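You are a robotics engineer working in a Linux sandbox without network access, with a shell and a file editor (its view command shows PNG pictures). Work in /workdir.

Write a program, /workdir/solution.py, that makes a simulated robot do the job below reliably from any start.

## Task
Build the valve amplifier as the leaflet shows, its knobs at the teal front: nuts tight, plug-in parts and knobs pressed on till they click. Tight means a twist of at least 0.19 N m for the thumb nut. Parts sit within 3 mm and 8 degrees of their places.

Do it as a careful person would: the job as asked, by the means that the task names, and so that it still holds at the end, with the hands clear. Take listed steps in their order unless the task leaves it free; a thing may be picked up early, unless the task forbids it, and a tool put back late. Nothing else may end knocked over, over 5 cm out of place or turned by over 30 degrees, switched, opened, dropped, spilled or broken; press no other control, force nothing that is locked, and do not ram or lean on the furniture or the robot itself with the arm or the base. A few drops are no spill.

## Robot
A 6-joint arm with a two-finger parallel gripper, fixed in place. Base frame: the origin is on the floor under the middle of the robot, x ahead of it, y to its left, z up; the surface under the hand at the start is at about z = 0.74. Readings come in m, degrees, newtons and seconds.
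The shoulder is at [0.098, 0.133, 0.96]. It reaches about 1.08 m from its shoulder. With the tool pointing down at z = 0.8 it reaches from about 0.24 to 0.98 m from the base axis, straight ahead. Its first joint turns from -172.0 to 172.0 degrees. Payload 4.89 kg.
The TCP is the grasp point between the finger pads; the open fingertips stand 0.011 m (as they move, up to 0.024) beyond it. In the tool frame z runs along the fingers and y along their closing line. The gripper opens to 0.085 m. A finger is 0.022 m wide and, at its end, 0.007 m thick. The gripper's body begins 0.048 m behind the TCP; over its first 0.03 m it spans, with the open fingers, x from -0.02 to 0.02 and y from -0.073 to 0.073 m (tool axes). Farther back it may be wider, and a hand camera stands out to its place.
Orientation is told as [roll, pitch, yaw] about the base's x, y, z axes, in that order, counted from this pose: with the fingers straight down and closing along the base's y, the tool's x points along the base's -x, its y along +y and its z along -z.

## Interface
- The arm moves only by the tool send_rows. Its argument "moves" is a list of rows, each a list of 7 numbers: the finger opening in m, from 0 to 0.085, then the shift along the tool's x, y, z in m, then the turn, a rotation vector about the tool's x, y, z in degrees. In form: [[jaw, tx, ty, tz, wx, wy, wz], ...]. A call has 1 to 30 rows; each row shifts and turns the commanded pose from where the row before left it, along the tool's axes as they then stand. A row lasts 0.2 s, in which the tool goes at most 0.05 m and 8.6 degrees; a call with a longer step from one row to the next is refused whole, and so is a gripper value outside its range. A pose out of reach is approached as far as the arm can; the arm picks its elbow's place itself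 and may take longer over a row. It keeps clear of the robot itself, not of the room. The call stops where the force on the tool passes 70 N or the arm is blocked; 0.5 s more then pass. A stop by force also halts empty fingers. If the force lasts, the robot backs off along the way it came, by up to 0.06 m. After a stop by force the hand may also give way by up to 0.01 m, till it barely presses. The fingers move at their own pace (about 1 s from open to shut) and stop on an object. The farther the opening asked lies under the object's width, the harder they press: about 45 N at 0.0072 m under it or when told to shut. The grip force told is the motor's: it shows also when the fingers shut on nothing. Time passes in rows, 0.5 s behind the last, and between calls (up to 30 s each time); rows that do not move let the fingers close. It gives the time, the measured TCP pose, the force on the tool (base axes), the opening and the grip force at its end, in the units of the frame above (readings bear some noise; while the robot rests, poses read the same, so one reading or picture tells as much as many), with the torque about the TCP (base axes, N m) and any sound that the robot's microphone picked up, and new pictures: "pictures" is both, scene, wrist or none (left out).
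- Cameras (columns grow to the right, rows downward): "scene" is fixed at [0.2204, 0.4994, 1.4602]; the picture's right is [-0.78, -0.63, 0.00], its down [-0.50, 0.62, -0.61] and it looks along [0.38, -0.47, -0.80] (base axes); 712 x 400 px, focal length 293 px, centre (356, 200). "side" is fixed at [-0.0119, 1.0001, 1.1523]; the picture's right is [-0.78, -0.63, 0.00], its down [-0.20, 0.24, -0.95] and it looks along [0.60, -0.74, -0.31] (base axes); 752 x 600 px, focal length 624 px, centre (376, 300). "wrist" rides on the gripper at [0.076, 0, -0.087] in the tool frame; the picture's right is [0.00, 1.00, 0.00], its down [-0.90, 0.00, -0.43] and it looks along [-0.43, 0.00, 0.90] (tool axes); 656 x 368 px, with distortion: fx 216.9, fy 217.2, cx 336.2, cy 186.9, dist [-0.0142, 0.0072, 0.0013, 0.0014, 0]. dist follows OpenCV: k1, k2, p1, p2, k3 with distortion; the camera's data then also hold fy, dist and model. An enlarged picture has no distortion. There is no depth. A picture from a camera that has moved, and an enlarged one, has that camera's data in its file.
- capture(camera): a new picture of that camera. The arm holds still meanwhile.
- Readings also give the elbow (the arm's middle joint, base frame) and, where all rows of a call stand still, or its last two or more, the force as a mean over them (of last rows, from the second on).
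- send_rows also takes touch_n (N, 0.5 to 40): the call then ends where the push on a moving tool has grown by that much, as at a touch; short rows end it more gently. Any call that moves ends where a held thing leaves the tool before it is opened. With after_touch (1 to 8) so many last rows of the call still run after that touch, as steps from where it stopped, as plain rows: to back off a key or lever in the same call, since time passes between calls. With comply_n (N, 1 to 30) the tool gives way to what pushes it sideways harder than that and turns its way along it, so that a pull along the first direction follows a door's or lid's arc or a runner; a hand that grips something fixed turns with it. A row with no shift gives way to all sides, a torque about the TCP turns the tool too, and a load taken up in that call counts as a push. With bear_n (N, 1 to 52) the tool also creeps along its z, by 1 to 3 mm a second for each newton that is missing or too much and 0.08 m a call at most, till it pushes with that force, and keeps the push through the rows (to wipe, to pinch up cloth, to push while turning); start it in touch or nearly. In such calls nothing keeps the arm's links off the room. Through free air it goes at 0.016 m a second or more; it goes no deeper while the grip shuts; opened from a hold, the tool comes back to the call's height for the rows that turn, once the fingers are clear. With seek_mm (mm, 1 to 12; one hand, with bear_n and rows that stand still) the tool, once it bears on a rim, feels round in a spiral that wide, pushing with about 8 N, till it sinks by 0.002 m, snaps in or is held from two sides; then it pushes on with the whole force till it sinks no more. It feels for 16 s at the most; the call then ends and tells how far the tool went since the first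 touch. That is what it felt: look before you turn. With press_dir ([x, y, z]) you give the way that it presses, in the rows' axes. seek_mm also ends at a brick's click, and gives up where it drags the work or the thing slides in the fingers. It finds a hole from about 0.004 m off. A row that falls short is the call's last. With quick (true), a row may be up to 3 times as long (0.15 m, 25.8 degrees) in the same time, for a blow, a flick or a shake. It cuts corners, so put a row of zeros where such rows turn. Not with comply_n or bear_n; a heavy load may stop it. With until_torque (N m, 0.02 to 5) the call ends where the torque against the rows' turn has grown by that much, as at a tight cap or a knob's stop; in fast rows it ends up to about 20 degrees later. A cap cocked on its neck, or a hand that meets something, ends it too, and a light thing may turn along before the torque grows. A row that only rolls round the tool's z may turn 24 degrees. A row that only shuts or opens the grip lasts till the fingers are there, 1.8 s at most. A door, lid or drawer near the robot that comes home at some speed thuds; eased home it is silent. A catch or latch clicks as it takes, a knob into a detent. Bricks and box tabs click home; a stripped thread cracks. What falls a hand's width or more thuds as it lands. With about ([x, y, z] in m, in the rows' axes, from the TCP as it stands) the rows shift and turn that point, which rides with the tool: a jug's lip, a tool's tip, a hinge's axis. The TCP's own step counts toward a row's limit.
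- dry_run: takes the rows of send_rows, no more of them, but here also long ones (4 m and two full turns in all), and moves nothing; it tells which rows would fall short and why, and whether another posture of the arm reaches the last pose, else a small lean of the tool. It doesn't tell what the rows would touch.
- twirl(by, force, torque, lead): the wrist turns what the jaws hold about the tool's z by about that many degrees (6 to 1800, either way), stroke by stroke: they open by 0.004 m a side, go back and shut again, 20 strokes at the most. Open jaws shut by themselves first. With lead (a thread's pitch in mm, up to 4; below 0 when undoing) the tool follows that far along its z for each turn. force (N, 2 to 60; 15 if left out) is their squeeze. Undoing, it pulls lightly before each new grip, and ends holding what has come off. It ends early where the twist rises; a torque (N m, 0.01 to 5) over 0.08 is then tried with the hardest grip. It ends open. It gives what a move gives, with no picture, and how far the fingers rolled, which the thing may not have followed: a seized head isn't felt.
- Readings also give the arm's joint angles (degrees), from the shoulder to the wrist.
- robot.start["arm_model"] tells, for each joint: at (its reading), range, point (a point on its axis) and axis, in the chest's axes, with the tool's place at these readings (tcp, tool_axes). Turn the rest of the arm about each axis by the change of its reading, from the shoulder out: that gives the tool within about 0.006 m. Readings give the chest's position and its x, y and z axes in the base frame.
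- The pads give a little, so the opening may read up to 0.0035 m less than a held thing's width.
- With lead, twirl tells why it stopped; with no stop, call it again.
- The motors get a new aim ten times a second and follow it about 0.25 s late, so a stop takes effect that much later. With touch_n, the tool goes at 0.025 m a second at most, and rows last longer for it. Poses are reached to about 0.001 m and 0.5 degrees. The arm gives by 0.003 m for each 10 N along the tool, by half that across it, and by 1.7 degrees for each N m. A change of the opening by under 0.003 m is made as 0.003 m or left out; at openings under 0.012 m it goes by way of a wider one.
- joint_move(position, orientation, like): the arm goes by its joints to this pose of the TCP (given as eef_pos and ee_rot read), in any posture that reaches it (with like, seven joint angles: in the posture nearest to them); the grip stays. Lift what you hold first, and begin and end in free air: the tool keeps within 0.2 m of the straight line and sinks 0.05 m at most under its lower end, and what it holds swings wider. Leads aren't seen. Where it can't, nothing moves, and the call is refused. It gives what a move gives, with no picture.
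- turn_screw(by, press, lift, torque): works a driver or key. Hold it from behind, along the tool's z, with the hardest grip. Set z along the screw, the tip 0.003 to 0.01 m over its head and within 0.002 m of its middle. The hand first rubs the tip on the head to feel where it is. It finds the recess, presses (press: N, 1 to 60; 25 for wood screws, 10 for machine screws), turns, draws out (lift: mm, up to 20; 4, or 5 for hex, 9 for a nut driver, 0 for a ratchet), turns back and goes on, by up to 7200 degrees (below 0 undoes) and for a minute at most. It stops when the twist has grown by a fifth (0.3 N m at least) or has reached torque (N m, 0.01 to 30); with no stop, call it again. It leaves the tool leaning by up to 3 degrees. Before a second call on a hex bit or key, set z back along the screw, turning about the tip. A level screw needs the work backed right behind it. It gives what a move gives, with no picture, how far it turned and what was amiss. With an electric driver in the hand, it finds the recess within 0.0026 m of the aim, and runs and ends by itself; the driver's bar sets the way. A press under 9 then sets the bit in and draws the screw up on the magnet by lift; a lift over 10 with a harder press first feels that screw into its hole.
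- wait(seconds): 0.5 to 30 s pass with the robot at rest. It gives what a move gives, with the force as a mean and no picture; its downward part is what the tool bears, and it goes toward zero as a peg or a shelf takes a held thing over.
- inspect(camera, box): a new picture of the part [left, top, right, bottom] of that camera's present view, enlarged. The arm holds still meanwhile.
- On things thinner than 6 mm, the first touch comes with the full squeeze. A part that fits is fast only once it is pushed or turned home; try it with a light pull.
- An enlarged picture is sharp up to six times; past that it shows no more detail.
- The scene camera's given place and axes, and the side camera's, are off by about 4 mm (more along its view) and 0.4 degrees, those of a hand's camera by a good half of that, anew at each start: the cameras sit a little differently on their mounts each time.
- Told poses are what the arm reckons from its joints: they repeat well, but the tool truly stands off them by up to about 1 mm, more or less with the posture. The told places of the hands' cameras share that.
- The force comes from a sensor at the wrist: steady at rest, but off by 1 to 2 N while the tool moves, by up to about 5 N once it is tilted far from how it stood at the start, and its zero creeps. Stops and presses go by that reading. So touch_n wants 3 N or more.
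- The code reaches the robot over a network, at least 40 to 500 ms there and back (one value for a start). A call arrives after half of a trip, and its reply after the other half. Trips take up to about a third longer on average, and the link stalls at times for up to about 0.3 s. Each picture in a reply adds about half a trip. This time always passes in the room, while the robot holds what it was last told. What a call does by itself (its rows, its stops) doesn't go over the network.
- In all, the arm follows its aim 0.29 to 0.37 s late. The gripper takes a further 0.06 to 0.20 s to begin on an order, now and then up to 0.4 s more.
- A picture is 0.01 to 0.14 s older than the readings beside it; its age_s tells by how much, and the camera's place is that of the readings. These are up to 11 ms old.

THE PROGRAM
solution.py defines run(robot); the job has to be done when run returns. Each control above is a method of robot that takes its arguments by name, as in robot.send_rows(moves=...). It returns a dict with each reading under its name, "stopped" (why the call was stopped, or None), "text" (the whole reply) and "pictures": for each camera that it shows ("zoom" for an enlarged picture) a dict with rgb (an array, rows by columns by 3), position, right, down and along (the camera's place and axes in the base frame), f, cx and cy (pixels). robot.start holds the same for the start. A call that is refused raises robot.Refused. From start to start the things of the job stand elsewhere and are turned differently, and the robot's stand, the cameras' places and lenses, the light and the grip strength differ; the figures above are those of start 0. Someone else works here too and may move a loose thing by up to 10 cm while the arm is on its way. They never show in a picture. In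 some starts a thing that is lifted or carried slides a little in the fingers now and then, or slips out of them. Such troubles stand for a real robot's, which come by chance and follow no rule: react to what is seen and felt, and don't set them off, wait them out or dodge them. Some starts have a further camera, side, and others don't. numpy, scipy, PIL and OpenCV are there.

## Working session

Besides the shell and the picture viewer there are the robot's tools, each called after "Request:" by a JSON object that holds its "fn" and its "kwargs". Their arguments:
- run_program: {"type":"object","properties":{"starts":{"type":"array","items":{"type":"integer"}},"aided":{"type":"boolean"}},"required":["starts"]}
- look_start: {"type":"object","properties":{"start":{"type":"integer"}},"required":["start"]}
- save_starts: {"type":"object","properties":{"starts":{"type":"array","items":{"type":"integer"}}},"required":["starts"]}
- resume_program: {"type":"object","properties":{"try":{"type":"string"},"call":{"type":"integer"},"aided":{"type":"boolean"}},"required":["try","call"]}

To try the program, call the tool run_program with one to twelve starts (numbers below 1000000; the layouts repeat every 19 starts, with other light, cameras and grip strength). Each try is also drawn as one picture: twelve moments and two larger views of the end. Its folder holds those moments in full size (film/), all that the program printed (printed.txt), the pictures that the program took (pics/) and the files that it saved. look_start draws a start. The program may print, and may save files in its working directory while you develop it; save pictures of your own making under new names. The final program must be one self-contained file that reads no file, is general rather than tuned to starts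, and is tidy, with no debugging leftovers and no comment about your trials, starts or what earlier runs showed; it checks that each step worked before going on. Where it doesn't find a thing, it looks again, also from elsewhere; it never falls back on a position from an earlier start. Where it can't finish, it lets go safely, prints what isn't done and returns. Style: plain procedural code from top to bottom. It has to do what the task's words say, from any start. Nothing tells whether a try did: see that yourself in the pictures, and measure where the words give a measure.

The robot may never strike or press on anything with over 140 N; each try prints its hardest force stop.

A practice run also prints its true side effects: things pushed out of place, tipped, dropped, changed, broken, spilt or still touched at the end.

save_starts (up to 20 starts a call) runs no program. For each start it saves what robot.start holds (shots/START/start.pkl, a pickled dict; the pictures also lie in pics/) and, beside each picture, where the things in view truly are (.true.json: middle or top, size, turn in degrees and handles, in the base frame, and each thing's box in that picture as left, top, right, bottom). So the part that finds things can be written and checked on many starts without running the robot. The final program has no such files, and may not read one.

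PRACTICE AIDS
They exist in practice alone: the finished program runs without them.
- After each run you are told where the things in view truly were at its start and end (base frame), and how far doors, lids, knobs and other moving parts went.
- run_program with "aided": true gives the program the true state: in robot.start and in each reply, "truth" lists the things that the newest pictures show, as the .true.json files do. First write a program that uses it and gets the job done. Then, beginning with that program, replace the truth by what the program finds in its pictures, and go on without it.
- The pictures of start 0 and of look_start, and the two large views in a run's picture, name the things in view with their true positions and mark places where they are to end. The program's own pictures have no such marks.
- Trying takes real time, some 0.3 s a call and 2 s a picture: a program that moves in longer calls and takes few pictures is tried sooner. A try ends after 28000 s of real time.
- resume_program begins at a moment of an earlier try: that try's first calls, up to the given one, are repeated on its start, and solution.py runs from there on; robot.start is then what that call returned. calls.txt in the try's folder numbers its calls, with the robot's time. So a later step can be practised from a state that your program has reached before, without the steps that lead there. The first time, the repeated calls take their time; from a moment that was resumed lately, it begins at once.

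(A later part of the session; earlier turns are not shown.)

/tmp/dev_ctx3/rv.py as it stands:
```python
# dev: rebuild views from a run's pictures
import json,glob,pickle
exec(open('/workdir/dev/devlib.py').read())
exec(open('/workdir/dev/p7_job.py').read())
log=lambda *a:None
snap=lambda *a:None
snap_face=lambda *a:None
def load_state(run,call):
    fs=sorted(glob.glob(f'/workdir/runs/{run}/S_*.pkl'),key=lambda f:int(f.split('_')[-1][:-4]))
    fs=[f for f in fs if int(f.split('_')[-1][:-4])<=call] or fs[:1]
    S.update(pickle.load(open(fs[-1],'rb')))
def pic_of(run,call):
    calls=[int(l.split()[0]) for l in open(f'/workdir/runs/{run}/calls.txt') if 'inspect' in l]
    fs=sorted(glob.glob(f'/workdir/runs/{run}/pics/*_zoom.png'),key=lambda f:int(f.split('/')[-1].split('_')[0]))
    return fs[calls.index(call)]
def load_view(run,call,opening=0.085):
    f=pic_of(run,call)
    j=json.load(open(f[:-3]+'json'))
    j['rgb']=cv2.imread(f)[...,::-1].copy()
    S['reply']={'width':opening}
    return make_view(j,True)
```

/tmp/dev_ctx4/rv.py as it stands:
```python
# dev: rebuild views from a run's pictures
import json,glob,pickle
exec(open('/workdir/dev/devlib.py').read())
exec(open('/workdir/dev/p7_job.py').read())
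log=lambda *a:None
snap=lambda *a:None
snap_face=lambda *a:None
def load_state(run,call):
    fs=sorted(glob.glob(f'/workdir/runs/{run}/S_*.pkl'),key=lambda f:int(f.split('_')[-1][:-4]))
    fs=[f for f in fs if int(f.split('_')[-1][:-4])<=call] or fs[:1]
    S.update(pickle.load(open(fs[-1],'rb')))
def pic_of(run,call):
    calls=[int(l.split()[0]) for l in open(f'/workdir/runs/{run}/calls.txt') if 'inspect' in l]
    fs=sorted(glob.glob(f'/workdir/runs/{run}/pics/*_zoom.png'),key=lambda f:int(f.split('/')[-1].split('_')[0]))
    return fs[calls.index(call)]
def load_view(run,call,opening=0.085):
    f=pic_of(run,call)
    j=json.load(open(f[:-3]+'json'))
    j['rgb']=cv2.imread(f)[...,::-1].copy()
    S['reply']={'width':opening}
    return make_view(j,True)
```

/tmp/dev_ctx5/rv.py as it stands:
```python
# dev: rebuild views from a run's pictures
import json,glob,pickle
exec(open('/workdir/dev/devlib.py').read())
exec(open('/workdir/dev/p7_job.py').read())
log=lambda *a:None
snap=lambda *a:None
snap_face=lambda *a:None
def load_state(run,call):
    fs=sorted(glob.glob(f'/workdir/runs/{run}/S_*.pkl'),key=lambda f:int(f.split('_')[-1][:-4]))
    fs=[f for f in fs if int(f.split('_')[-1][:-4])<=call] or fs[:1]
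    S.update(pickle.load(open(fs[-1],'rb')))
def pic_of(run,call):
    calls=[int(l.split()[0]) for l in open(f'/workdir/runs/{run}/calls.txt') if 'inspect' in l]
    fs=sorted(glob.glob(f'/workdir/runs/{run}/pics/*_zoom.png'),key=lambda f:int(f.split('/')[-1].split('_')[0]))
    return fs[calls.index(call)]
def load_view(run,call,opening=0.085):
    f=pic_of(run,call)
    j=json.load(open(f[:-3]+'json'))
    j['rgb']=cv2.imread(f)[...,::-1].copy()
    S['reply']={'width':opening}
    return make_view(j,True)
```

Request:
{"fn": "run_program", "kwargs": {"starts": [86,77,89,90,91,79,83,93,80,87,82,85], "aided": true}}

```text
start 86: the program ran to its end; ended at 2717 s after 1092 calls; force stops 0; side effects: none; picture: runs/032_start86/film.png
truly, at the start (base frame, m): amplifier chassis middle [0.482, -0.646, 0.776], turned 176.0 degrees; amplifier board middle [0.678, -0.828, 0.78], turned 180.0 degrees; top plate middle [0.454, -0.835, 0.764], turned 180.0 degrees; spacer sleeve middle [0.291, -0.67, 0.757], turned -114.0 degrees; spacer sleeve middle [0.436, -0.742, 0.757], turned -58.0 degrees; spacer sleeve middle [0.242, -0.542, 0.757], turned 76.0 degrees; spacer sleeve middle [0.23, -0.608, 0.757], turned 93.0 degrees; transformer middle [0.625, -0.559, 0.754], turned -36.0 degrees; speaker relay middle [0.626, -0.485, 0.75], turned 108.0 degrees; finned regulator middle [0.505, -0.5, 0.748], turned -157.0 degrees; can capacitor middle [0.624, -0.709, 0.751], turned -69.0 degrees; can capacitor middle [0.731, -0.655, 0.751], turned 161.0 degrees; radio valve middle [0.244, -0.788, 0.779], turned 170.0 degrees; radio valve middle [0.191, -0.779, 0.779], turned 170.0 degrees; control knob middle [0.681, -0.552, 0.748], turned -148.0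 degrees; control knob middle [0.623, -0.657, 0.748], turned 173.0 degrees
truly, at the end (base frame, m): amplifier chassis middle [0.482, -0.645, 0.776], turned 176.0 degrees; amplifier board middle [0.481, -0.646, 0.789], turned 176.0 degrees; top plate middle [0.483, -0.646, 0.809], turned 176.0 degrees; spacer sleeve middle [0.398, -0.69, 0.782], turned -163.0 degrees; spacer sleeve middle [0.566, -0.604, 0.782], turned 43.0 degrees; spacer sleeve middle [0.56, -0.701, 0.782], turned 35.0 degrees; spacer sleeve middle [0.405, -0.594, 0.782], turned 30.0 degrees; transformer middle [0.479, -0.683, 0.779], turned 176.0 degrees; speaker relay middle [0.547, -0.642, 0.778], turned 176.0 degrees; finned regulator middle [0.417, -0.633, 0.78], turned -4.0 degrees; can capacitor middle [0.529, -0.683, 0.78], turned -18.0 degrees; can capacitor middle [0.429, -0.676, 0.78], turned 41.0 degrees; radio valve middle [0.253, -0.798, 0.779], turned 154.0 degrees; radio valve middle [0.506, -0.647, 0.802], turned 116.0 degrees; control knob middle [0.681, -0.552, 0.748], turned -148.0 degrees; control knob middle [0.623, -0.657, 0.748], turned 173.0 degrees
relay: the relay slipped out of the fingers
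sleeve: the sleeve slipped out of the fingers
sleeve: the sleeve slipped out of the fingers
sleeve: the sleeve slipped out of the fingers
sleeve: the sleeve slipped out of the fingers
valve: the valve slipped out of the fingers
valve: the valve is not where it was
valve: the valve is not where it was
valve: the valve is not where it was
valve: the fingers met something on the way to the valve
valve: the valve is not where it was
valve: the valve is not where it was
valve: the valve is not where it was
valve: the valve is not where it was
valve: the valve is not where it was
valve: the valve is not where it was
valve: the valve is not where it was
valve: the valve is not where it was
Not done: valve, knob, knob, knob

start 77: the program ran to its end; ended at 3032 s after 1377 calls; force stops 0; side effects: none; picture: runs/032_start77/film.png
truly, at the start (base frame, m): amplifier chassis middle [0.552, -0.476, 0.776], turned 4.0 degrees; amplifier board middle [0.781, -0.766, 0.78], turned 170.0 degrees; top plate middle [0.481, -0.766, 0.764], turned -179.0 degrees; spacer sleeve middle [0.29, -0.851, 0.757], turned 4.0 degrees; spacer sleeve middle [0.607, -0.672, 0.757], turned 116.0 degrees; spacer sleeve middle [0.292, -0.666, 0.757], turned 150.0 degrees; spacer sleeve middle [0.459, -0.598, 0.757], turned 20.0 degrees; transformer middle [0.853, -0.615, 0.754], turned 137.0 degrees; speaker relay middle [0.492, -0.665, 0.75], turned 94.0 degrees; finned regulator middle [0.804, -0.538, 0.748], turned 137.0 degrees; can capacitor middle [0.529, -0.582, 0.751], turned -23.0 degrees; can capacitor middle [0.401, -0.485, 0.751], turned -129.0 degrees; radio valve middle [0.321, -0.793, 0.779], turned 150.0 degrees; radio valve middle [0.274, -0.765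, 0.779], turned 150.0 degrees; control knob middle [0.594, -0.585, 0.748], turned 169.0 degrees; control knob middle [0.695, -0.628, 0.748], turned 75.0 degrees
truly, at the end (base frame, m): amplifier chassis middle [0.552, -0.475, 0.776], turned 4.0 degrees; amplifier board middle [0.551, -0.474, 0.789], turned 4.0 degrees; top plate middle [0.551, -0.473, 0.809], turned 4.0 degrees; spacer sleeve middle [0.468, -0.432, 0.782], turned 76.0 degrees; spacer sleeve middle [0.636, -0.516, 0.782], turned 163.0 degrees; spacer sleeve middle [0.629, -0.42, 0.782], turned -10.0 degrees; spacer sleeve middle [0.475, -0.528, 0.782], turned -49.0 degrees; transformer middle [0.548, -0.437, 0.779], turned 4.0 degrees; speaker relay middle [0.487, -0.488, 0.778], turned 4.0 degrees; finned regulator middle [0.617, -0.478, 0.78], turned 4.0 degrees; can capacitor middle [0.499, -0.445, 0.78], turned -118.0 degrees; can capacitor middle [0.598, -0.437, 0.78], turned 34.0 degrees; radio valve middle [0.358, -0.758, 0.774], turned 151.0 degrees; radio valve middle [0.526, -0.477, 0.802], turned -133.0 degrees; control knob middle [0.594, -0.585, 0.748], turned 169.0 degrees; control knob middle [0.695, -0.628, 0.748], turned 75.0 degrees
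capacitor: the capacitor slipped out of the fingers
transformer: the transformer is not where it was
transformer: the transformer slipped out of the fingers
regulator: the regulator slipped out of the fingers
relay: the relay slipped out of the fingers
sleeve: the sleeve slipped out of the fingers
sleeve: the sleeve slipped out of the fingers
sleeve: the fingers did not close on the sleeve
nut: the nut slipped out of the fingers
nut: the nut slipped out of the fingers
valve: the valve slipped out of the fingers
valve: the valve is not where it was
valve: the valve is not where it was
valve: the valve is not where it was
valve: no view of the valve is within reach
valve: the valve is not where it was
valve: the valve is not where it was
valve: the valve is not where it was
valve: no view of the valve is within reach
valve: the valve is not where it was
valve: the valve is not where it was
valve: the fingers met something on the way to the valve
valve: no view of the valve is within reach
valve: the valve is not where it was
valve: no view of the valve is within reach
valve: the valve is not where it was
Not done: valve, knob, knob, knob

start 89: the program ran to its end; ended at 2613 s after 1033 calls; force stops 0; side effects: none; picture: runs/032_start89/film.png
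truly, at the start (base frame, m): amplifier chassis middle [0.433, -0.598, 0.776], turned -177.0 degrees; amplifier board middle [0.677, -0.785, 0.78], turned 0.0 degrees; top plate middle [0.413, -0.778, 0.764], turned -14.0 degrees; spacer sleeve middle [0.391, -0.427, 0.757], turned 161.0 degrees; spacer sleeve middle [0.269, -0.542, 0.757], turned -29.0 degrees; spacer sleeve middle [0.277, -0.836, 0.757], turned -50.0 degrees; spacer sleeve middle [0.201, -0.844, 0.757], turned 82.0 degrees; transformer middle [0.804, -0.564, 0.754], turned 125.0 degrees; speaker relay middle [0.513, -0.412, 0.75], turned -154.0 degrees; finned regulator middle [0.674, -0.361, 0.748], turned 137.0 degrees; can capacitor middle [0.672, -0.469, 0.751], turned 5.0 degrees; can capacitor middle [0.578, -0.509, 0.751], turned 38.0 degrees; radio valve middle [0.256, -0.771, 0.779], turned -179.0 degrees; radio valve middle [0.202, -0.772, 0.779], turned -179.0 degrees; control knob middle [0.511, -0.471, 0.748], turned 173.0 degrees; control knob middle [0.621, -0.647, 0.748], turned -173.0 degrees
truly, at the end (base frame, m): amplifier chassis middle [0.433, -0.597, 0.776], turned -177.0 degrees; amplifier board middle [0.434, -0.598, 0.789], turned -177.0 degrees; top plate middle [0.434, -0.599, 0.809], turned -177.0 degrees; spacer sleeve middle [0.512, -0.546, 0.782], turned 87.0 degrees; spacer sleeve middle [0.35, -0.556, 0.782], turned -11.0 degrees; spacer sleeve middle [0.517, -0.642, 0.782], turned 3.0 degrees; spacer sleeve middle [0.355, -0.651, 0.782], turned 40.0 degrees; transformer middle [0.436, -0.635, 0.779], turned -177.0 degrees; speaker relay middle [0.498, -0.586, 0.778], turned -177.0 degrees; finned regulator middle [0.369, -0.593, 0.78], turned -177.0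 degrees; can capacitor middle [0.486, -0.628, 0.78], turned 170.0 degrees; can capacitor middle [0.386, -0.634, 0.78], turned -170.0 degrees; radio valve middle [0.459, -0.596, 0.802], turned -28.0 degrees; radio valve middle [0.409, -0.599, 0.802], turned -102.0 degrees; control knob middle [0.468, -0.557, 0.812], turned 155.0 degrees; control knob middle [0.432, -0.559, 0.812], turned 61.0 degrees
board: the board slipped out of the fingers
capacitor: the capacitor slipped out of the fingers
nut: the nut slipped out of the fingers
valve: the valve is not where it was
valve: the valve slipped out of the fingers
valve: the valve is not where it was
valve: the valve is not where it was
valve: the valve is not where it was
valve: the valve does not go home
valve: the valve is not where it was
knob: the knob slipped out of the fingers
The amplifier is built.

start 90: the program ran to its end; ended at 1334 s after 665 calls; force stops 0; side effects: none; picture: runs/032_start90/film.png
truly, at the start (base frame, m): amplifier chassis middle [0.569, -0.491, 0.776], turned -163.0 degrees; amplifier board middle [0.75, -0.724, 0.776], turned 17.0 degrees; top plate middle [0.493, -0.785, 0.764], turned 179.0 degrees; spacer sleeve middle [0.491, -0.615, 0.757], turned -12.0 degrees; spacer sleeve middle [0.3, -0.638, 0.757], turned -106.0 degrees; spacer sleeve middle [0.25, -0.482, 0.757], turned 8.0 degrees; spacer sleeve middle [0.351, -0.767, 0.757], turned 82.0 degrees; transformer middle [0.515, -0.685, 0.754], turned 7.0 degrees; speaker relay middle [0.551, -0.617, 0.75], turned 105.0 degrees; finned regulator middle [0.851, -0.585, 0.748], turned -173.0 degrees; can capacitor middle [0.773, -0.525, 0.751], turned -14.0 degrees; can capacitor middle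 [0.745, -0.38, 0.751], turned 170.0 degrees; radio valve middle [0.293, -0.781, 0.779], turned 146.0 degrees; radio valve middle [0.248, -0.751, 0.779], turned 146.0 degrees; control knob middle [0.6, -0.661, 0.748], turned 153.0 degrees; control knob middle [0.654, -0.606, 0.748], turned -179.0 degrees
truly, at the end (base frame, m): amplifier chassis middle [0.569, -0.491, 0.776], turned -163.0 degrees; amplifier board middle [0.569, -0.491, 0.789], turned -163.0 degrees; top plate middle [0.493, -0.785, 0.764], turned 179.0 degrees; spacer sleeve middle [0.491, -0.615, 0.757], turned -12.0 degrees; spacer sleeve middle [0.3, -0.638, 0.757], turned -106.0 degrees; spacer sleeve middle [0.25, -0.482, 0.757], turned 8.0 degrees; spacer sleeve middle [0.351, -0.767, 0.757], turned 82.0 degrees; transformer middle [0.542, -0.593, 0.764], turned 105.0 degrees; speaker relay middle [0.554, -0.62, 0.75], turned 20.0 degrees; finned regulator middle [0.851, -0.585, 0.748], turned -173.0 degrees; can capacitor middle [0.531, -0.538, 0.78], turned -117.0 degrees; can capacitor middle [0.627, -0.508, 0.78], turned 159.0 degrees; radio valve middle [0.293, -0.781, 0.779], turned 146.0 degrees; radio valve middle [0.248, -0.751, 0.779], turned 146.0 degrees; control knob middle [0.6, -0.661, 0.748], turned 153.0 degrees; control knob middle [0.654, -0.606, 0.748], turned -179.0 degrees
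board: the board slipped out of the fingers
capacitor: the capacitor slipped out of the fingers
capacitor: the capacitor slipped out of the fingers
transformer: the transformer slipped out of the fingers
transformer: the transformer is not where it was
transformer: no view of the transformer is within reach
transformer: the transformer is not where it was
transformer: the transformer is not where it was
transformer: the transformer is not where it was
transformer: the transformer is not where it was
transformer: no view of the transformer is within reach
transformer: the transformer is not where it was
transformer: the transformer is not where it was
transformer: no view of the transformer is within reach
transformer: the transformer is not where it was
Not done: transformer, regulator, relay, sleeve, sleeve, sleeve, sleeve, plate, nut, nut, nut, nut, valve, valve, knob, knob, knob

start 91: the program ran to its end; ended at 2813 s after 1290 calls; force stops 0; side effects: none; picture: runs/032_start91/film.png
truly, at the start (base frame, m): amplifier chassis middle [0.572, 0.444, 0.776], turned -86.0 degrees; amplifier board middle [0.785, 0.655, 0.78], turned -89.0 degrees; top plate middle [0.787, 0.386, 0.764], turned -90.0 degrees; spacer sleeve middle [0.433, 0.483, 0.757], turned 76.0 degrees; spacer sleeve middle [0.58, 0.203, 0.757], turned -88.0 degrees; spacer sleeve middle [0.488, 0.226, 0.757], turned -105.0 degrees; spacer sleeve middle [0.462, 0.322, 0.757], turned 158.0 degrees; transformer middle [0.448, 0.764, 0.754], turned -100.0 degrees; speaker relay middle [0.679, 0.658, 0.75], turned 127.0 degrees; finned regulator middle [0.689, 0.529, 0.748], turned 138.0 degrees; can capacitor middle [0.413, 0.404, 0.751], turned -150.0 degrees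; can capacitor middle [0.682, 0.443, 0.751], turned -17.0 degrees; radio valve middle [0.704, 0.251, 0.779], turned -72.0 degrees; radio valve middle [0.721, 0.2, 0.779], turned -72.0 degrees; control knob middle [0.622, 0.674, 0.748], turned -69.0 degrees; control knob middle [0.598, 0.596, 0.748], turned -115.0 degrees
truly, at the end (base frame, m): amplifier chassis middle [0.572, 0.444, 0.776], turned -86.0 degrees; amplifier board middle [0.572, 0.445, 0.789], turned -86.0 degrees; top plate middle [0.572, 0.444, 0.809], turned -86.0 degrees; spacer sleeve middle [0.519, 0.522, 0.782], turned 5.0 degrees; spacer sleeve middle [0.615, 0.528, 0.782], turned -103.0 degrees; spacer sleeve middle [0.626, 0.367, 0.782], turned 169.0 degrees; spacer sleeve middle [0.53, 0.36, 0.782], turned 147.0 degrees; transformer middle [0.609, 0.447, 0.779], turned -86.0 degrees; speaker relay middle [0.559, 0.509, 0.778], turned -86.0 degrees; finned regulator middle [0.568, 0.379, 0.78], turned 94.0 degrees; can capacitor middle [0.609, 0.397, 0.78], turned -137.0 degrees; can capacitor middle [0.602, 0.497, 0.78], turned 29.0 degrees; radio valve middle [0.706, 0.252, 0.779], turned -72.0 degrees; radio valve middle [0.722, 0.2, 0.779], turned -72.0 degrees; control knob middle [0.622, 0.674, 0.748], turned -69.0 degrees; control knob middle [0.598, 0.596, 0.748], turned -115.0 degrees
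capacitor: the capacitor slipped out of the fingers
capacitor: the capacitor slipped out of the fingers
regulator: the regulator slipped out of the fingers
relay: the relay slipped out of the fingers
sleeve: the sleeve slipped out of the fingers
sleeve: the sleeve slipped out of the fingers
sleeve: the fingers did not close on the sleeve
nut: the nut is not where it was
nut: the nut slipped out of the fingers
nut: the nut slipped out of the fingers
nut: the nut slipped out of the fingers
nut: the nut is not where it was
nut: the nut is not where it was
nut: the nut slipped out of the fingers
nut: the nut slipped out of the fingers
nut: no nut is to be seen
nut: the nut is not where it was
nut: the nut is not where it was
nut: the nut is not where it was
nut: the nut is not where it was
nut: the nut is not where it was
nut: no nut is to be seen
Not done: nut, valve, valve, knob, knob, knob

start 79: the program ran to its end; ended at 1549 s after 538 calls; force stops 0; side effects: none; picture: runs/032_start79/film.png
truly, at the start (base frame, m): amplifier chassis middle [0.536, -0.305, 0.776], turned -1.0 degrees; amplifier board middle [0.729, -0.068, 0.779], turned -86.0 degrees; top plate middle [0.719, -0.306, 0.764], turned -85.0 degrees; spacer sleeve middle [0.406, -0.319, 0.757], turned 28.0 degrees; spacer sleeve middle [0.574, -0.567, 0.757], turned -91.0 degrees; spacer sleeve middle [0.566, -0.527, 0.757], turned -114.0 degrees; spacer sleeve middle [0.467, -0.454, 0.757], turned -179.0 degrees; transformer middle [0.545, 0.026, 0.754], turned 155.0 degrees; speaker relay middle [0.632, 0.032, 0.75], turned -29.0 degrees; finned regulator middle [0.485, -0.049, 0.748], turned 78.0 degrees; can capacitor middle [0.361, -0.106, 0.751], turned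 -151.0 degrees; can capacitor middle [0.542, -0.413, 0.751], turned 73.0 degrees; radio valve middle [0.725, -0.526, 0.779], turned -59.0 degrees; radio valve middle [0.753, -0.573, 0.779], turned -59.0 degrees; control knob middle [0.582, -0.136, 0.748], turned -102.0 degrees; control knob middle [0.452, -0.204, 0.748], turned -88.0 degrees
truly, at the end (base frame, m): amplifier chassis middle [0.535, -0.305, 0.776], turned -1.0 degrees; amplifier board middle [0.535, -0.303, 0.789], turned -1.0 degrees; top plate middle [0.535, -0.304, 0.809], turned -1.0 degrees; spacer sleeve middle [0.453, -0.35, 0.782], turned 53.0 degrees; spacer sleeve middle [0.617, -0.257, 0.782], turned -48.0 degrees; spacer sleeve middle [0.455, -0.254, 0.782], turned -72.0 degrees; spacer sleeve middle [0.615, -0.353, 0.782], turned -165.0 degrees; transformer middle [0.535, -0.266, 0.779], turned -1.0 degrees; speaker relay middle [0.47, -0.311, 0.778], turned -1.0 degrees; finned regulator middle [0.6, -0.313, 0.78], turned -1.0 degrees; can capacitor middle [0.585, -0.271, 0.78], turned -93.0 degrees; can capacitor middle [0.485, -0.27, 0.78], turned 131.0 degrees; radio valve middle [0.51, -0.304, 0.802], turned -74.0 degrees; radio valve middle [0.56, -0.305, 0.802], turned -61.0 degrees; control knob middle [0.534, -0.342, 0.812], turned -85.0 degrees; control knob middle [0.498, -0.342, 0.812], turned -67.0 degrees
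The amplifier is built.

start 83: the program ran to its end; ended at 2844 s after 1074 calls; force stops 0; side effects: none; picture: runs/032_start83/film.png
truly, at the start (base frame, m): amplifier chassis middle [0.416, 0.284, 0.776], turned -93.0 degrees; amplifier board middle [0.701, 0.715, 0.774], turned -93.0 degrees; top plate middle [0.785, 0.304, 0.764], turned -90.0 degrees; spacer sleeve middle [0.57, 0.463, 0.757], turned -8.0 degrees; spacer sleeve middle [0.648, 0.125, 0.757], turned -49.0 degrees; spacer sleeve middle [0.761, 0.045, 0.757], turned 5.0 degrees; spacer sleeve middle [0.857, 0.093, 0.757], turned 9.0 degrees; transformer middle [0.459, 0.533, 0.754], turned 76.0 degrees; speaker relay middle [0.512, 0.627, 0.75], turned -102.0 degrees; finned regulator middle [0.673, 0.484, 0.748], turned 1.0 degrees; can capacitor middle [0.617, 0.414, 0.751], turned 102.0 degrees; can capacitor middle [0.681, 0.39, 0.751], turned 168.0 degrees; radio valve middle [0.739, 0.155, 0.779], turned -101.0 degrees; radio valve middle [0.728, 0.102, 0.779], turned -101.0 degrees; control knob middle [0.53, 0.393, 0.748], turned -67.0 degrees; control knob middle [0.719, 0.44, 0.748], turned -59.0 degrees
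truly, at the end (base frame, m): amplifier chassis middle [0.416, 0.284, 0.776], turned -94.0 degrees; amplifier board middle [0.418, 0.284, 0.789], turned -94.0 degrees; top plate middle [0.418, 0.284, 0.809], turned -94.0 degrees; spacer sleeve middle [0.375, 0.369, 0.782], turned 56.0 degrees; spacer sleeve middle [0.364, 0.207, 0.782], turned -26.0 degrees; spacer sleeve middle [0.471, 0.361, 0.782], turned 94.0 degrees; spacer sleeve middle [0.46, 0.2, 0.782], turned 63.0 degrees; transformer middle [0.454, 0.281, 0.779], turned -94.0 degrees; speaker relay middle [0.413, 0.35, 0.778], turned -94.0 degrees; finned regulator middle [0.404, 0.22, 0.78], turned -94.0 degrees; can capacitor middle [0.454, 0.332, 0.78], turned 32.0 degrees; can capacitor middle [0.447, 0.232, 0.78], turned 176.0 degrees; radio valve middle [0.739, 0.155, 0.779], turned -101.0 degrees; radio valve middle [0.728, 0.102, 0.779], turned -101.0 degrees; control knob middle [0.53, 0.393, 0.748], turned -67.0 degrees; control knob middle [0.719, 0.439, 0.748], turned -59.0 degrees
regulator: the regulator slipped out of the fingers
relay: the relay slipped out of the fingers
sleeve: the sleeve slipped out of the fingers
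sleeve: the sleeve slipped out of the fingers
sleeve: the fingers did not close on the sleeve
plate: the plate slipped out of the fingers
nut: the nut slipped out of the fingers
nut: the nut slipped out of the fingers
nut: the nut cannot be gripped where it lies
nut: the fingers did not close on the nut
nut: the nut cannot be gripped where it lies
nut: the nut is not where it was
nut: the fingers did not close on the nut
nut: the nut is not where it was
nut: no nut is to be seen
nut: no nut is to be seen
nut: no nut is to be seen
nut: the nut is not where it was
nut: the nut is not where it was
nut: no nut is to be seen
Not done: nut, valve, valve, knob, knob, knob

start 93: the program ran to its end; ended at 3112 s after 1298 calls; force stops 0; side effects: none; picture: runs/032_start93/film.png
truly, at the start (base frame, m): amplifier chassis middle [0.606, 0.34, 0.776], turned -90.0 degrees; amplifier board middle [0.638, 0.707, 0.773], turned 105.0 degrees; top plate middle [0.77, 0.293, 0.764], turned -95.0 degrees; spacer sleeve middle [0.804, 0.087, 0.757], turned -134.0 degrees; spacer sleeve middle [0.582, 0.207, 0.757], turned 83.0 degrees; spacer sleeve middle [0.898, 0.08, 0.757], turned 44.0 degrees; spacer sleeve middle [0.595, 0.516, 0.757], turned -23.0 degrees; transformer middle [0.435, 0.302, 0.754], turned 59.0 degrees; speaker relay middle [0.484, 0.371, 0.75], turned 139.0 degrees; finned regulator middle [0.471, 0.694, 0.748], turned 15.0 degrees; can capacitor middle [0.735, 0.485, 0.751], turned 172.0 degrees; can capacitor middle [0.405, 0.505, 0.751], turned 33.0 degrees; radio valve middle [0.685, 0.129, 0.779], turned -89.0 degrees; radio valve middle [0.686, 0.075, 0.779], turned -89.0 degrees; control knob middle [0.489, 0.435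, 0.748], turned -124.0 degrees; control knob middle [0.657, 0.475, 0.748], turned -93.0 degrees
truly, at the end (base frame, m): amplifier chassis middle [0.606, 0.34, 0.776], turned -90.0 degrees; amplifier board middle [0.607, 0.341, 0.789], turned -91.0 degrees; top plate middle [0.608, 0.341, 0.809], turned -91.0 degrees; spacer sleeve middle [0.657, 0.42, 0.782], turned -105.0 degrees; spacer sleeve middle [0.559, 0.26, 0.782], turned 37.0 degrees; spacer sleeve middle [0.655, 0.259, 0.782], turned -77.0 degrees; spacer sleeve middle [0.561, 0.422, 0.782], turned -98.0 degrees; transformer middle [0.644, 0.34, 0.779], turned -91.0 degrees; speaker relay middle [0.599, 0.406, 0.778], turned -91.0 degrees; finned regulator middle [0.598, 0.276, 0.78], turned -91.0 degrees; can capacitor middle [0.641, 0.39, 0.78], turned 118.0 degrees; can capacitor middle [0.64, 0.29, 0.78], turned -33.0 degrees; radio valve middle [0.607, 0.366, 0.802], turned -114.0 degrees; radio valve middle [0.606, 0.316, 0.802], turned -46.0 degrees; control knob middle [0.423, 0.391, 0.748], turned -27.0 degrees; control knob middle [0.585, 0.384, 0.812], turned -70.0 degrees
board: the board slipped out of the fingers
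capacitor: the capacitor is not where it was
regulator: the regulator slipped out of the fingers
nut: the nut slipped out of the fingers
nut: the fingers did not close on the nut
nut: the nut slipped out of the fingers
valve: the valve slipped out of the fingers
valve: the valve is not where it was
valve: the fingers met something on the way to the valve
valve: the valve is not where it was
valve: the valve is not where it was
valve: the valve is not where it was
knob: the knob slipped out of the fingers
Not done: knob, knob, knob

start 80: the program ran to its end; ended at 1580 s after 689 calls; force stops 0; side effects: none; picture: runs/032_start80/film.png
truly, at the start (base frame, m): amplifier chassis middle [0.486, 0.464, 0.776], turned -49.0 degrees; amplifier board middle [0.444, 0.742, 0.78], turned -43.0 degrees; top plate middle [0.607, 0.568, 0.764], turned -48.0 degrees; spacer sleeve middle [0.702, 0.399, 0.757], turned 156.0 degrees; spacer sleeve middle [0.683, 0.287, 0.757], turned -30.0 degrees; spacer sleeve middle [0.371, 0.364, 0.757], turned -62.0 degrees; spacer sleeve middle [0.647, 0.15, 0.757], turned 50.0 degrees; transformer middle [0.203, 0.729, 0.754], turned -131.0 degrees; speaker relay middle [0.157, 0.597, 0.75], turned -18.0 degrees; finned regulator middle [0.313, 0.663, 0.748], turned 79.0 degrees; can capacitor middle [0.196, 0.518, 0.751], turned -97.0 degrees; can capacitor middle [0.255, 0.361, 0.751], turned 125.0 degrees; radio valve middle [0.73, 0.436, 0.779], turned -33.0 degrees; radio valve middle [0.775, 0.407, 0.779], turned -33.0 degrees; control knob middle [0.249, 0.51, 0.748], turned -45.0 degrees; control knob middle [0.313, 0.464, 0.748], turned -22.0 degrees
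truly, at the end (base frame, m): amplifier chassis middle [0.486, 0.464, 0.776], turned -49.0 degrees; amplifier board middle [0.486, 0.465, 0.789], turned -49.0 degrees; top plate middle [0.607, 0.568, 0.764], turned -48.0 degrees; spacer sleeve middle [0.516, 0.376, 0.782], turned 170.0 degrees; spacer sleeve middle [0.377, 0.309, 0.757], turned -2.0 degrees; spacer sleeve middle [0.397, 0.494, 0.782], turned -104.0 degrees; spacer sleeve middle [0.647, 0.15, 0.757], turned 50.0 degrees; transformer middle [0.514, 0.489, 0.779], turned -49.0 degrees; speaker relay middle [0.436, 0.508, 0.778], turned -49.0 degrees; finned regulator middle [0.521, 0.41, 0.78], turned -49.0 degrees; can capacitor middle [0.543, 0.449, 0.78], turned -137.0 degrees; can capacitor middle [0.478, 0.524, 0.78], turned -94.0 degrees; radio valve middle [0.73, 0.436, 0.779], turned -33.0 degrees; radio valve middle [0.775, 0.407, 0.779], turned -33.0 degrees; control knob middle [0.249, 0.51, 0.748], turned -45.0 degrees; control knob middle [0.313, 0.464, 0.748], turned -22.0 degrees
board: the board slipped out of the fingers
capacitor: the capacitor slipped out of the fingers
regulator: the regulator slipped out of the fingers
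sleeve: the sleeve slipped out of the fingers
Not done: sleeve, sleeve, sleeve, plate, nut, nut, nut, nut, valve, valve, knob, knob, knob

start 87: the program ran to its end; ended at 2185 s after 787 calls; force stops 0; side effects: none; picture: runs/032_start87/film.png
truly, at the start (base frame, m): amplifier chassis middle [0.402, 0.52, 0.776], turned -49.0 degrees; amplifier board middle [0.385, 0.788, 0.78], turned 133.0 degrees; top plate middle [0.566, 0.628, 0.764], turned -45.0 degrees; spacer sleeve middle [0.811, 0.556, 0.757], turned 77.0 degrees; spacer sleeve middle [0.673, 0.472, 0.757], turned 30.0 degrees; spacer sleeve middle [0.297, 0.474, 0.757], turned 65.0 degrees; spacer sleeve middle [0.704, 0.449, 0.757], turned 98.0 degrees; transformer middle [0.16, 0.583, 0.754], turned 166.0 degrees; speaker relay middle [0.287, 0.712, 0.75], turned 47.0 degrees; finned regulator middle [0.221, 0.526, 0.748], turned -91.0 degrees; can capacitor middle [0.148, 0.71, 0.751], turned 97.0 degrees; can capacitor middle [0.344, 0.421, 0.751], turned 75.0 degrees; radio valve middle [0.551, 0.465, 0.779], turned -40.0 degrees; radio valve middle [0.592, 0.43, 0.779], turned -40.0 degrees; control knob middle [0.253, 0.684, 0.748], turned -55.0 degrees; control knob middle [0.297, 0.628, 0.748], turned -79.0 degrees
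truly, at the end (base frame, m): amplifier chassis middle [0.402, 0.519, 0.776], turned -49.0 degrees; amplifier board middle [0.403, 0.519, 0.789], turned -49.0 degrees; top plate middle [0.403, 0.519, 0.809], turned -49.0 degrees; spacer sleeve middle [0.492, 0.49, 0.782], turned -33.0 degrees; spacer sleeve middle [0.42, 0.427, 0.782], turned 135.0 degrees; spacer sleeve middle [0.313, 0.55, 0.782], turned 14.0 degrees; spacer sleeve middle [0.386, 0.612, 0.782], turned -120.0 degrees; transformer middle [0.431, 0.543, 0.779], turned -49.0 degrees; speaker relay middle [0.353, 0.562, 0.778], turned -49.0 degrees; finned regulator middle [0.439, 0.464, 0.78], turned 131.0 degrees; can capacitor middle [0.461, 0.503, 0.78], turned -56.0 degrees; can capacitor middle [0.395, 0.578, 0.78], turned -78.0 degrees; radio valve middle [0.386, 0.537, 0.802], turned -5.0 degrees; radio valve middle [0.419, 0.5, 0.802], turned -34.0 degrees; control knob middle [0.397, 0.466, 0.812], turned -24.0 degrees; control knob middle [0.35, 0.521, 0.812], turned -109.0 degrees
capacitor: the capacitor slipped out of the fingers
regulator: the regulator slipped out of the fingers
sleeve: the sleeve slipped out of the fingers
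nut: the nut slipped out of the fingers
nut: the nut slipped out of the fingers
valve: the valve slipped out of the fingers
The amplifier is built.

start 82: the program ran to its end; ended at 1948 s after 1000 calls; force stops 0; side effects: none; picture: runs/032_start82/film.png
truly, at the start (base frame, m): amplifier chassis middle [0.512, 0.5, 0.776], turned 94.0 degrees; amplifier board middle [0.761, 0.608, 0.78], turned -88.0 degrees; top plate middle [0.762, 0.398, 0.764], turned -89.0 degrees; spacer sleeve middle [0.619, 0.423, 0.757], turned -167.0 degrees; spacer sleeve middle [0.528, 0.158, 0.757], turned 176.0 degrees; spacer sleeve middle [0.611, 0.313, 0.757], turned 53.0 degrees; spacer sleeve middle [0.831, 0.243, 0.757], turned -96.0 degrees; transformer middle [0.393, 0.662, 0.754], turned 4.0 degrees; speaker relay middle [0.709, 0.781, 0.75], turned -169.0 degrees; finned regulator middle [0.481, 0.73, 0.748], turned 144.0 degrees; can capacitor middle [0.597, 0.363, 0.751], turned 156.0 degrees; can capacitor middle [0.615, 0.679, 0.751], turned 45.0 degrees; radio valve middle [0.769, 0.225, 0.779], turned -117.0 degrees; radio valve middle [0.745, 0.177, 0.779], turned -117.0 degrees; control knob middle [0.671, 0.586, 0.748], turned -62.0 degrees; control knob middle [0.644, 0.528, 0.748], turned -63.0 degrees
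truly, at the end (base frame, m): amplifier chassis middle [0.512, 0.5, 0.776], turned 94.0 degrees; amplifier board middle [0.51, 0.499, 0.789], turned 95.0 degrees; top plate middle [0.762, 0.398, 0.764], turned -89.0 degrees; spacer sleeve middle [0.565, 0.422, 0.782], turned -64.0 degrees; spacer sleeve middle [0.468, 0.415, 0.782], turned 116.0 degrees; spacer sleeve middle [0.552, 0.584, 0.782], turned 73.0 degrees; spacer sleeve middle [0.785, 0.319, 0.774], turned -101.0 degrees; transformer middle [0.473, 0.496, 0.779], turned 95.0 degrees; speaker relay middle [0.524, 0.435, 0.778], turned 94.0 degrees; finned regulator middle [0.513, 0.565, 0.78], turned -85.0 degrees; can capacitor middle [0.481, 0.447, 0.78], turned -139.0 degrees; can capacitor middle [0.473, 0.546, 0.78], turned -107.0 degrees; radio valve middle [0.769, 0.225, 0.779], turned -117.0 degrees; radio valve middle [0.745, 0.177, 0.779], turned -117.0 degrees; control knob middle [0.671, 0.586, 0.748], turned -62.0 degrees; control knob middle [0.644, 0.528, 0.748], turned -63.0 degrees
board: the board slipped out of the fingers
board: there is no free way
board: there is no free way
board: there is no free way
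board: there is no free way
board: there is no free way
board: there is no free way
board: there is no free way
board: there is no free way
board: the fingers met something on the way to the board
capacitor: the capacitor slipped out of the fingers
transformer: the transformer slipped out of the fingers
regulator: the regulator slipped out of the fingers
relay: the relay slipped out of the fingers
relay: the fingers did not close on the relay
sleeve: the sleeve slipped out of the fingers
sleeve: the sleeve slipped out of the fingers
sleeve: the sleeve slipped out of the fingers
sleeve: the sleeve is not where it was
sleeve: the sleeve is not where it was
sleeve: the sleeve cannot be gripped where it lies
sleeve: the sleeve is not where it was
sleeve: the sleeve is not where it was
sleeve: the sleeve is not where it was
sleeve: the sleeve is not where it was
sleeve: the sleeve is not where it was
sleeve: the sleeve is not where it was
sleeve: the fingers did not close on the sleeve
sleeve: the sleeve is not where it was
Not done: sleeve, plate, nut, nut, nut, nut, valve, valve, knob, knob, knob

start 85: the program ran to its end; ended at 2747 s after 1141 calls; force stops 0; side effects: none; picture: runs/032_start85/film.png
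truly, at the start (base frame, m): amplifier chassis middle [0.625, 0.385, 0.776], turned -77.0 degrees; amplifier board middle [0.835, 0.572, 0.78], turned -90.0 degrees; top plate middle [0.835, 0.354, 0.764], turned -90.0 degrees; spacer sleeve middle [0.485, 0.347, 0.757], turned -25.0 degrees; spacer sleeve middle [0.738, 0.351, 0.757], turned -60.0 degrees; spacer sleeve middle [0.745, 0.404, 0.757], turned 25.0 degrees; spacer sleeve middle [0.741, 0.146, 0.757], turned 178.0 degrees; transformer middle [0.705, 0.682, 0.754], turned 69.0 degrees; speaker relay middle [0.471, 0.425, 0.75], turned 143.0 degrees; finned regulator middle [0.795, 0.713, 0.748], turned -1.0 degrees; can capacitor middle [0.494, 0.52, 0.751], turned 59.0 degrees; can capacitor middle [0.497, 0.654, 0.751], turned -48.0 degrees; radio valve middle [0.798, 0.224, 0.779], turned -89.0 degrees; radio valve middle [0.799, 0.17, 0.779], turned -89.0 degrees; control knob middle [0.674, 0.604, 0.748], turned -111.0 degrees; control knob middle [0.749, 0.523, 0.748], turned -82.0 degrees
truly, at the end (base frame, m): amplifier chassis middle [0.625, 0.385, 0.776], turned -77.0 degrees; amplifier board middle [0.627, 0.385, 0.789], turned -77.0 degrees; top plate middle [0.627, 0.385, 0.809], turned -77.0 degrees; spacer sleeve middle [0.598, 0.295, 0.782], turned -25.0 degrees; spacer sleeve middle [0.654, 0.475, 0.782], turned -27.0 degrees; spacer sleeve middle [0.561, 0.453, 0.782], turned 7.0 degrees; spacer sleeve middle [0.692, 0.317, 0.782], turned 146.0 degrees; transformer middle [0.663, 0.394, 0.779], turned -76.0 degrees; speaker relay middle [0.603, 0.447, 0.778], turned -77.0 degrees; finned regulator middle [0.633, 0.32, 0.78], turned -77.0 degrees; can capacitor middle [0.647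, 0.442, 0.78], turned 43.0 degrees; can capacitor middle [0.67, 0.344, 0.78], turned 169.0 degrees; radio valve middle [0.773, 0.354, 0.751], turned -61.0 degrees; radio valve middle [0.62, 0.41, 0.802], turned -1.0 degrees; control knob middle [0.674, 0.604, 0.748], turned -111.0 degrees; control knob middle [0.749, 0.523, 0.748], turned -82.0 degrees
transformer: the transformer slipped out of the fingers
regulator: the regulator slipped out of the fingers
nut: the nut slipped out of the fingers
valve: the valve slipped out of the fingers
valve: the valve is not where it was
valve: the valve is not where it was
valve: the valve is not where it was
valve: the valve is not where it was
valve: the valve is not where it was
valve: the valve is not where it was
valve: the valve is not where it was
valve: the valve is not where it was
valve: the valve is not where it was
valve: the valve is not where it was
valve: the valve is not where it was
valve: the valve is not where it was
valve: the valve is not where it was
valve: the valve is not where it was
valve: the valve is not where it was
Not done: valve, knob, knob, knob
```

```bash
cd /workdir; grep -l EXC runs/032*/log.txt; grep -n "slipped" runs/032_start86/log.txt | tail -1; awk '/INJECTED valve/{p=1} p' runs/032_start86/log.txt | cut -c1-210 | head -70
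```

```text
342:  1899 c647 trouble the valve slipped out of the fingers
  1896 c645 INJECTED valve <189.7 140.5 141.2|-0.0 0.0 -175.9>
  1896 c646    ! send_rows {'stopped': 'the held thing left the tool'}
  1899 c647 trouble the valve slipped out of the fingers
  1912 c656 found holder 1.12 <216.2 -782.3 739.9|0.0 0.0 169.5>
  1912 c656 in holder [0.49 0.72]
  1912 c656 on assembly [[0.57 <-0.1 -0.6 2.7|-0.4 -0.3 -0.0>] [0.45 <72.0 0.3 48.1|125.5 5.0 -124.5>] [0.43 <-0.1 -0.4 11.1|-0.4 0.1 0.0>]]
  1912 c656 askew [[0.86 <58.5 -909.3 749.4|11.3 85.9 -128.0>]]
  1912 c656 found valve 1.22 <189.7 -777.4 744.9|0.0 0.0 169.5>
  1912 c656   truth [-1.39 0.65 -0.06] {'centre': [0.191, -0.778, 0.779], 'size': [0.022, 0.022, 0.068], 'yaw': 170.0, 'tilt': 0, 'foot_top_z': [0.745, 0.813]}
  1912 c656 found valve 0.99 <242.8 -787.2 744.9|0.0 0.0 169.5>
  1912 c656   truth [-1.29 0.83 -0.06] {'centre': [0.244, -0.788, 0.779], 'size': [0.022, 0.022, 0.068], 'yaw': 170.0, 'tilt': 1, 'foot_top_z': [0.745, 0.814]}
  1926 c660 confirm valve 0.65 1 [0.49 -0.62 -0.0000] [0.0000 0.0000 1.00]
  1926 c660 plan valve True <0.0 0.0 64.2|180.0 -0.0 0.0> <507.0 -647.4 764.9|0.0 -0.0 115.9>
  1928 c662 confirm valve 0.80 1 [-0.49 -0.10 -0.0000] [-0.0000 0.0000 1.00]
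  1935 c665 shut valve 22.10 22.00 41.40 [0.30 0.10 1.00]
  1935 c666 held 0.49 [-2.54 -0.13 0.22] [0.45 -0.20 -0.0082]
  1941 c669 deck 0.90 <0.3 -0.7 -0.0|-0.0 -0.0 -0.1>
  1943 c671 grip valve 0.61 0.56 [3.05 0.20 1.64] [-0.06 10.17 -0.0149]
  1950 c673 lower 4.60 [-0.20 0.30 1.60] True
  1952 c674 press 10 {} <0.0 0.9 4.4|0.1 -0.0 -0.0> [-1.00 1.30 9.10] False None
  1952 c675    ! send_rows {'heard': 'snap'}
  1954 c675 press 36 {} <-1.4 1.2 0.7|0.3 0.5 -0.0> [-4.70 5.00 31.50] True None
  1958 c678 DONE valve
  1968 c682 askew 0.21 0.37 <255.4 -796.1 757.1|0.7 -34.1 -43.6>
  1968 c682 confirm valve 0.37 1 [-4.63 -2.26 6.59] [-0.51 0.20 0.84]
  1968 c682 trouble the valve is not where it was
  2020 c715 found holder 1.05 <216.1 -782.5 739.9|-0.0 -0.0 169.5>
  2020 c715 in holder [0.48 0.45]
  2020 c715 on assembly [[1.03 <0.7 -0.1 1.3|-0.2 1.0 -0.0>] [0.93 <3.8 0.4 35.5|-7.3 1.9 -175.2>] [0.85 <0.1 0.2 11.0|-0.4 0.5 -0.1>]]
  2020 c715 askew [[0.88 <73.1 -921.1 750.6|45.2 -68.9 -69.9>]]
  2020 c715 found valve 1.03 <456.2 -642.9 766.3|-1.6 -0.3 175.8>
  2020 c715   truth [-50.51 3.99 -1.72] {'centre': [0.506, -0.647, 0.802], 'size': [0.022, 0.022, 0.068], 'yaw': 116.0, 'tilt': 0, 'foot_top_z': [0.768, 0.837]}
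  2035 c719 confirm valve 0.25 0.32 [0.66 -0.43 0.04] [-0.0091 -0.0121 1.00]
  2035 c719 trouble the valve is not where it was
  2077 c746 in holder [0.49 0.40]
  2077 c746 on assembly [[0.88 <0.8 -1.2 1.7|0.8 -1.0 0.1>] [0.86 <-0.0 -1.2 29.1|-0.7 0.4 -0.0>] [0.82 <-1.8 -6.1 38.0|1.7 3.9 -175.8>]]
  2077 c746 askew [[0.79 <456.6 -643.7 791.9|-9.1 -9.0 -133.8>] [0.77 <60.1 -910.2 751.1|31.2 100.8 -109.9>]]
  2077 c746 found valve 0.88 <456.2 -641.8 766.7|1.5 1.2 175.9>
  2077 c746   truth [-49.32 5.60 -1.33] {'centre': [0.506, -0.647, 0.802], 'size': [0.022, 0.022, 0.068], 'yaw': 116.0, 'tilt': 0, 'foot_top_z': [0.768, 0.837]}
  2091 c750 confirm valve 0.25 0.36 [-1.57 -1.81 0.45] [0.03 0.0180 1.00]
  2091 c750 trouble the valve is not where it was
  2136 c779 in holder [0.38 0.30]
  2136 c779 on assembly [[0.56 <0.6 -0.3 21.0|0.6 -0.9 0.0>] [0.51 <0.3 -0.4 1.8|-1.1 0.2 0.0>] [0.45 <0.8 -0.4 29.0|-1.6 -1.3 0.0>]]
  2136 c779 askew [[0.89 <240.9 -795.7 749.2|20.3 5.1 159.5>] [0.65 <171.3 -416.4 760.1|-77.6 69.2 61.6>] [0.68 <178.9 -438.6 759.7|75.9 55.3 -56.1>]]
  2136 c779 found valve 0.89 <240.9 -795.7 749.2|20.3 5.1 159.5>
  2136 c779   truth [-1.57 2.03 2.07] {'centre': [0.251, -0.797, 0.78], 'size': [0.022, 0.022, 0.068], 'yaw': 154.0, 'tilt': 31, 'foot_top_z': [0.743, 0.817]}
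  2148 c783 askew 0.50 0.37 <249.8 -791.5 758.7|-22.8 -6.7 117.4>
  2148 c783 confirm valve 0.50 1 [1.32 0.95 1.01] [0.32 -0.0118 0.95]
  2148 c783 plan valve False <0.0 0.0 64.2|178.5 23.5 0.0> <224.1 -438.4 739.9|0.0 0.0 100.0>
  2154 c785 confirm valve 0.54 1 [-4.18 5.79 0.0000] [0.32 -0.07 0.95]
  2158 c787 trouble the fingers met something on the way to the valve
  2212 c820 found holder 1.06 <216.3 -782.8 739.9|-0.0 -0.0 170.1>
  2212 c820 in holder [0.50 0.41]
  2212 c820 on assembly [[0.92 <3.5 0.3 34.8|-7.8 1.8 -174.6>] [0.76 <0.1 1.0 18.2|1.7 0.4 -0.1>] [0.75 <1.3 0.4 28.4|-0.3 -1.2 -0.0>]]
  2212 c820 askew [[0.91 <453.1 -643.3 808.3|-5.3 -4.2 73.2>] [0.92 <74.3 -921.3 752.6|-108.0 -10.1 120.1>]]
  2212 c820 found valve 0.92 <453.3 -643.1 799.8|-1.4 -5.1 1.1>
  2212 c820   truth [-55.58 4.66 31.66] {'centre': [0.506, -0.647, 0.802], 'size': [0.022, 0.022, 0.068], 'yaw': 116.0, 'tilt': 0, 'foot_top_z': [0.768, 0.837]}
  2227 c824 confirm valve 0.31 0.12 [1.63 -1.94 -0.65] [-0.07 0.0069 1.00]
  2227 c824 trouble the valve is not where it was
  2269 c851 in holder [0.53 0.36]
  2269 c851 on assembly [[0.82 <-0.6 0.6 22.7|0.3 0.7 0.4>] [0.82 <-1.2 -5.4 36.0|1.6 4.3 -175.1>] [0.71 <0.8 -1.2 2.3|0.7 -0.4 0.0>]]
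  2269 c851 askew [[0.81 <455.7 -643.4 792.7|5.1 13.2 176.2>] [0.82 <59.1 -907.0 752.1|67.6 32.4 -29.1>]]
  2269 c851 found valve 0.88 <242.9 -787.5 744.9|-0.0 -0.0 170.1>
  2269 c851   truth [-10.21 10.53 -0.06] {'centre': [0.253, -0.798, 0.779], 'size': [0.022, 0.022, 0.068], 'yaw': 154.0, 'tilt': 39, 'foot_top_z': [0.744, 0.814]}
  2282 c855 askew 0.21 0.35 <256.7 -778.6 749.4|48.1 8.5 -166.4>
  2282 c855 confirm valve 0.35 1 [-4.07 4.53 -1.02] [-0.53 -0.13 0.84]
  2282 c855 trouble the valve is not where it was
  2334 c888 found holder 1.06 <216.3 -782.6 739.9|0.0 0.0 170.2>
  2334 c888 in holder [0.35 0.37]
  2334 c888 on assembly [[0.56 <-0.2 -1.5 2.2|-0.3 -0.7 0.0>] [0.53 <0.5 -0.4 22.6|1.1 -0.1 0.0>] [0.38 <1.0 -1.3 10.7|-1.6 -0.3 -0.0>]]
```

```bash
cd /workdir; cat dev/pp.py; ls runs/032_start86 | tail -50 | tr '\n' ' '; cat dev/mont2.py
```

```text
exec(open('/workdir/dev/rv.py').read())
import sys,os
fs=[]
for a in sys.argv[1:]:
    s,c=a.split(':'); r=os.path.basename(sorted(glob.glob(f'/workdir/runs/*_start{s}'))[-1])
    calls=[int(l.split()[0]) for l in open(f'/workdir/runs/{r}/calls.txt') if 'inspect' in l]
    c=[k for k in calls if k>=int(c)][0]
    im=np.clip(cv2.imread(pic_of(r,c))[::-1,::-1]*1.2,0,255).astype(np.uint8); im=cv2.resize(im,(500,280),interpolation=cv2.INTER_AREA)
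    cv2.putText(im,f'{s}:{c}',(3,14),0,0.5,(0,255,255),1); fs.append(im)
while len(fs)%3: fs.append(fs[0]*0)
cv2.imwrite('/tmp/m.png',np.vstack([np.hstack(fs[k:k+3]) for k in range(0,len(fs),3)]))
d1010_107_plate.jpg d1017_108_hand.jpg d1023_109_deck.jpg d1026_110_hand.jpg d1047_111_nut.jpg d1054_112_hand.jpg d1060_113_deck.jpg d1062_114_hand.jpg d1253_115_nut.jpg d1259_116_nut.jpg d1266_117_hand.jpg d1273_118_deck.jpg d1275_119_hand.jpg d1450_120_nut.jpg d1457_121_nut.jpg d1463_122_hand.jpg d1471_123_deck.jpg d1473_124_hand.jpg d1672_125_nut.jpg d1679_126_nut.jpg d1686_127_hand.jpg d1694_128_deck.jpg d1696_129_hand.jpg d1881_130_nut.jpg d1888_131_valve.jpg d1894_132_hand.jpg d1926_133_valve.jpg d1928_134_valve.jpg d1935_135_hand.jpg d1941_136_deck.jpg d1943_137_hand.jpg d1968_138_valve.jpg d2035_139_valve.jpg d2091_140_valve.jpg d2148_141_valve.jpg d2154_142_valve.jpg d2227_143_valve.jpg d2282_144_valve.jpg d2349_145_valve.jpg d2413_146_valve.jpg d2468_147_valve.jpg d2583_148_valve.jpg d2646_149_valve.jpg d2713_150_valve.jpg film film.png log.txt pics printed.txt solution.py import sys,cv2,numpy as np
# usage: mont2.py out cols size files...  (each resized to fit size)
out,cols,sz=sys.argv[1],int(sys.argv[2]),int(sys.argv[3])
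ims=[]
for f in sys.argv[4:]:
    im=cv2.imread(f); k=sz/max(im.shape[:2]); im=cv2.resize(im,None,fx=k,fy=k,interpolation=cv2.INTER_AREA if k<1 else cv2.INTER_CUBIC)
    im=cv2.copyMakeBorder(im,0,sz-im.shape[0],0,sz-im.shape[1],0)
    cv2.putText(im,f.split('/')[-1][:-4],(3,14),0,0.45,(0,255,255),1)
    ims.append(im)
while len(ims)%cols: ims.append(ims[0]*0)
cv2.imwrite(out,np.vstack([np.hstack(ims[k:k+cols]) for k in range(0,len(ims),cols)]))
```

```bash
cd /workdir; python3 dev/pp.py 86:658 86:660 86:662 86:666 86:680 86:682 86:783 86:785 86:855
```

```text
(no output)
```

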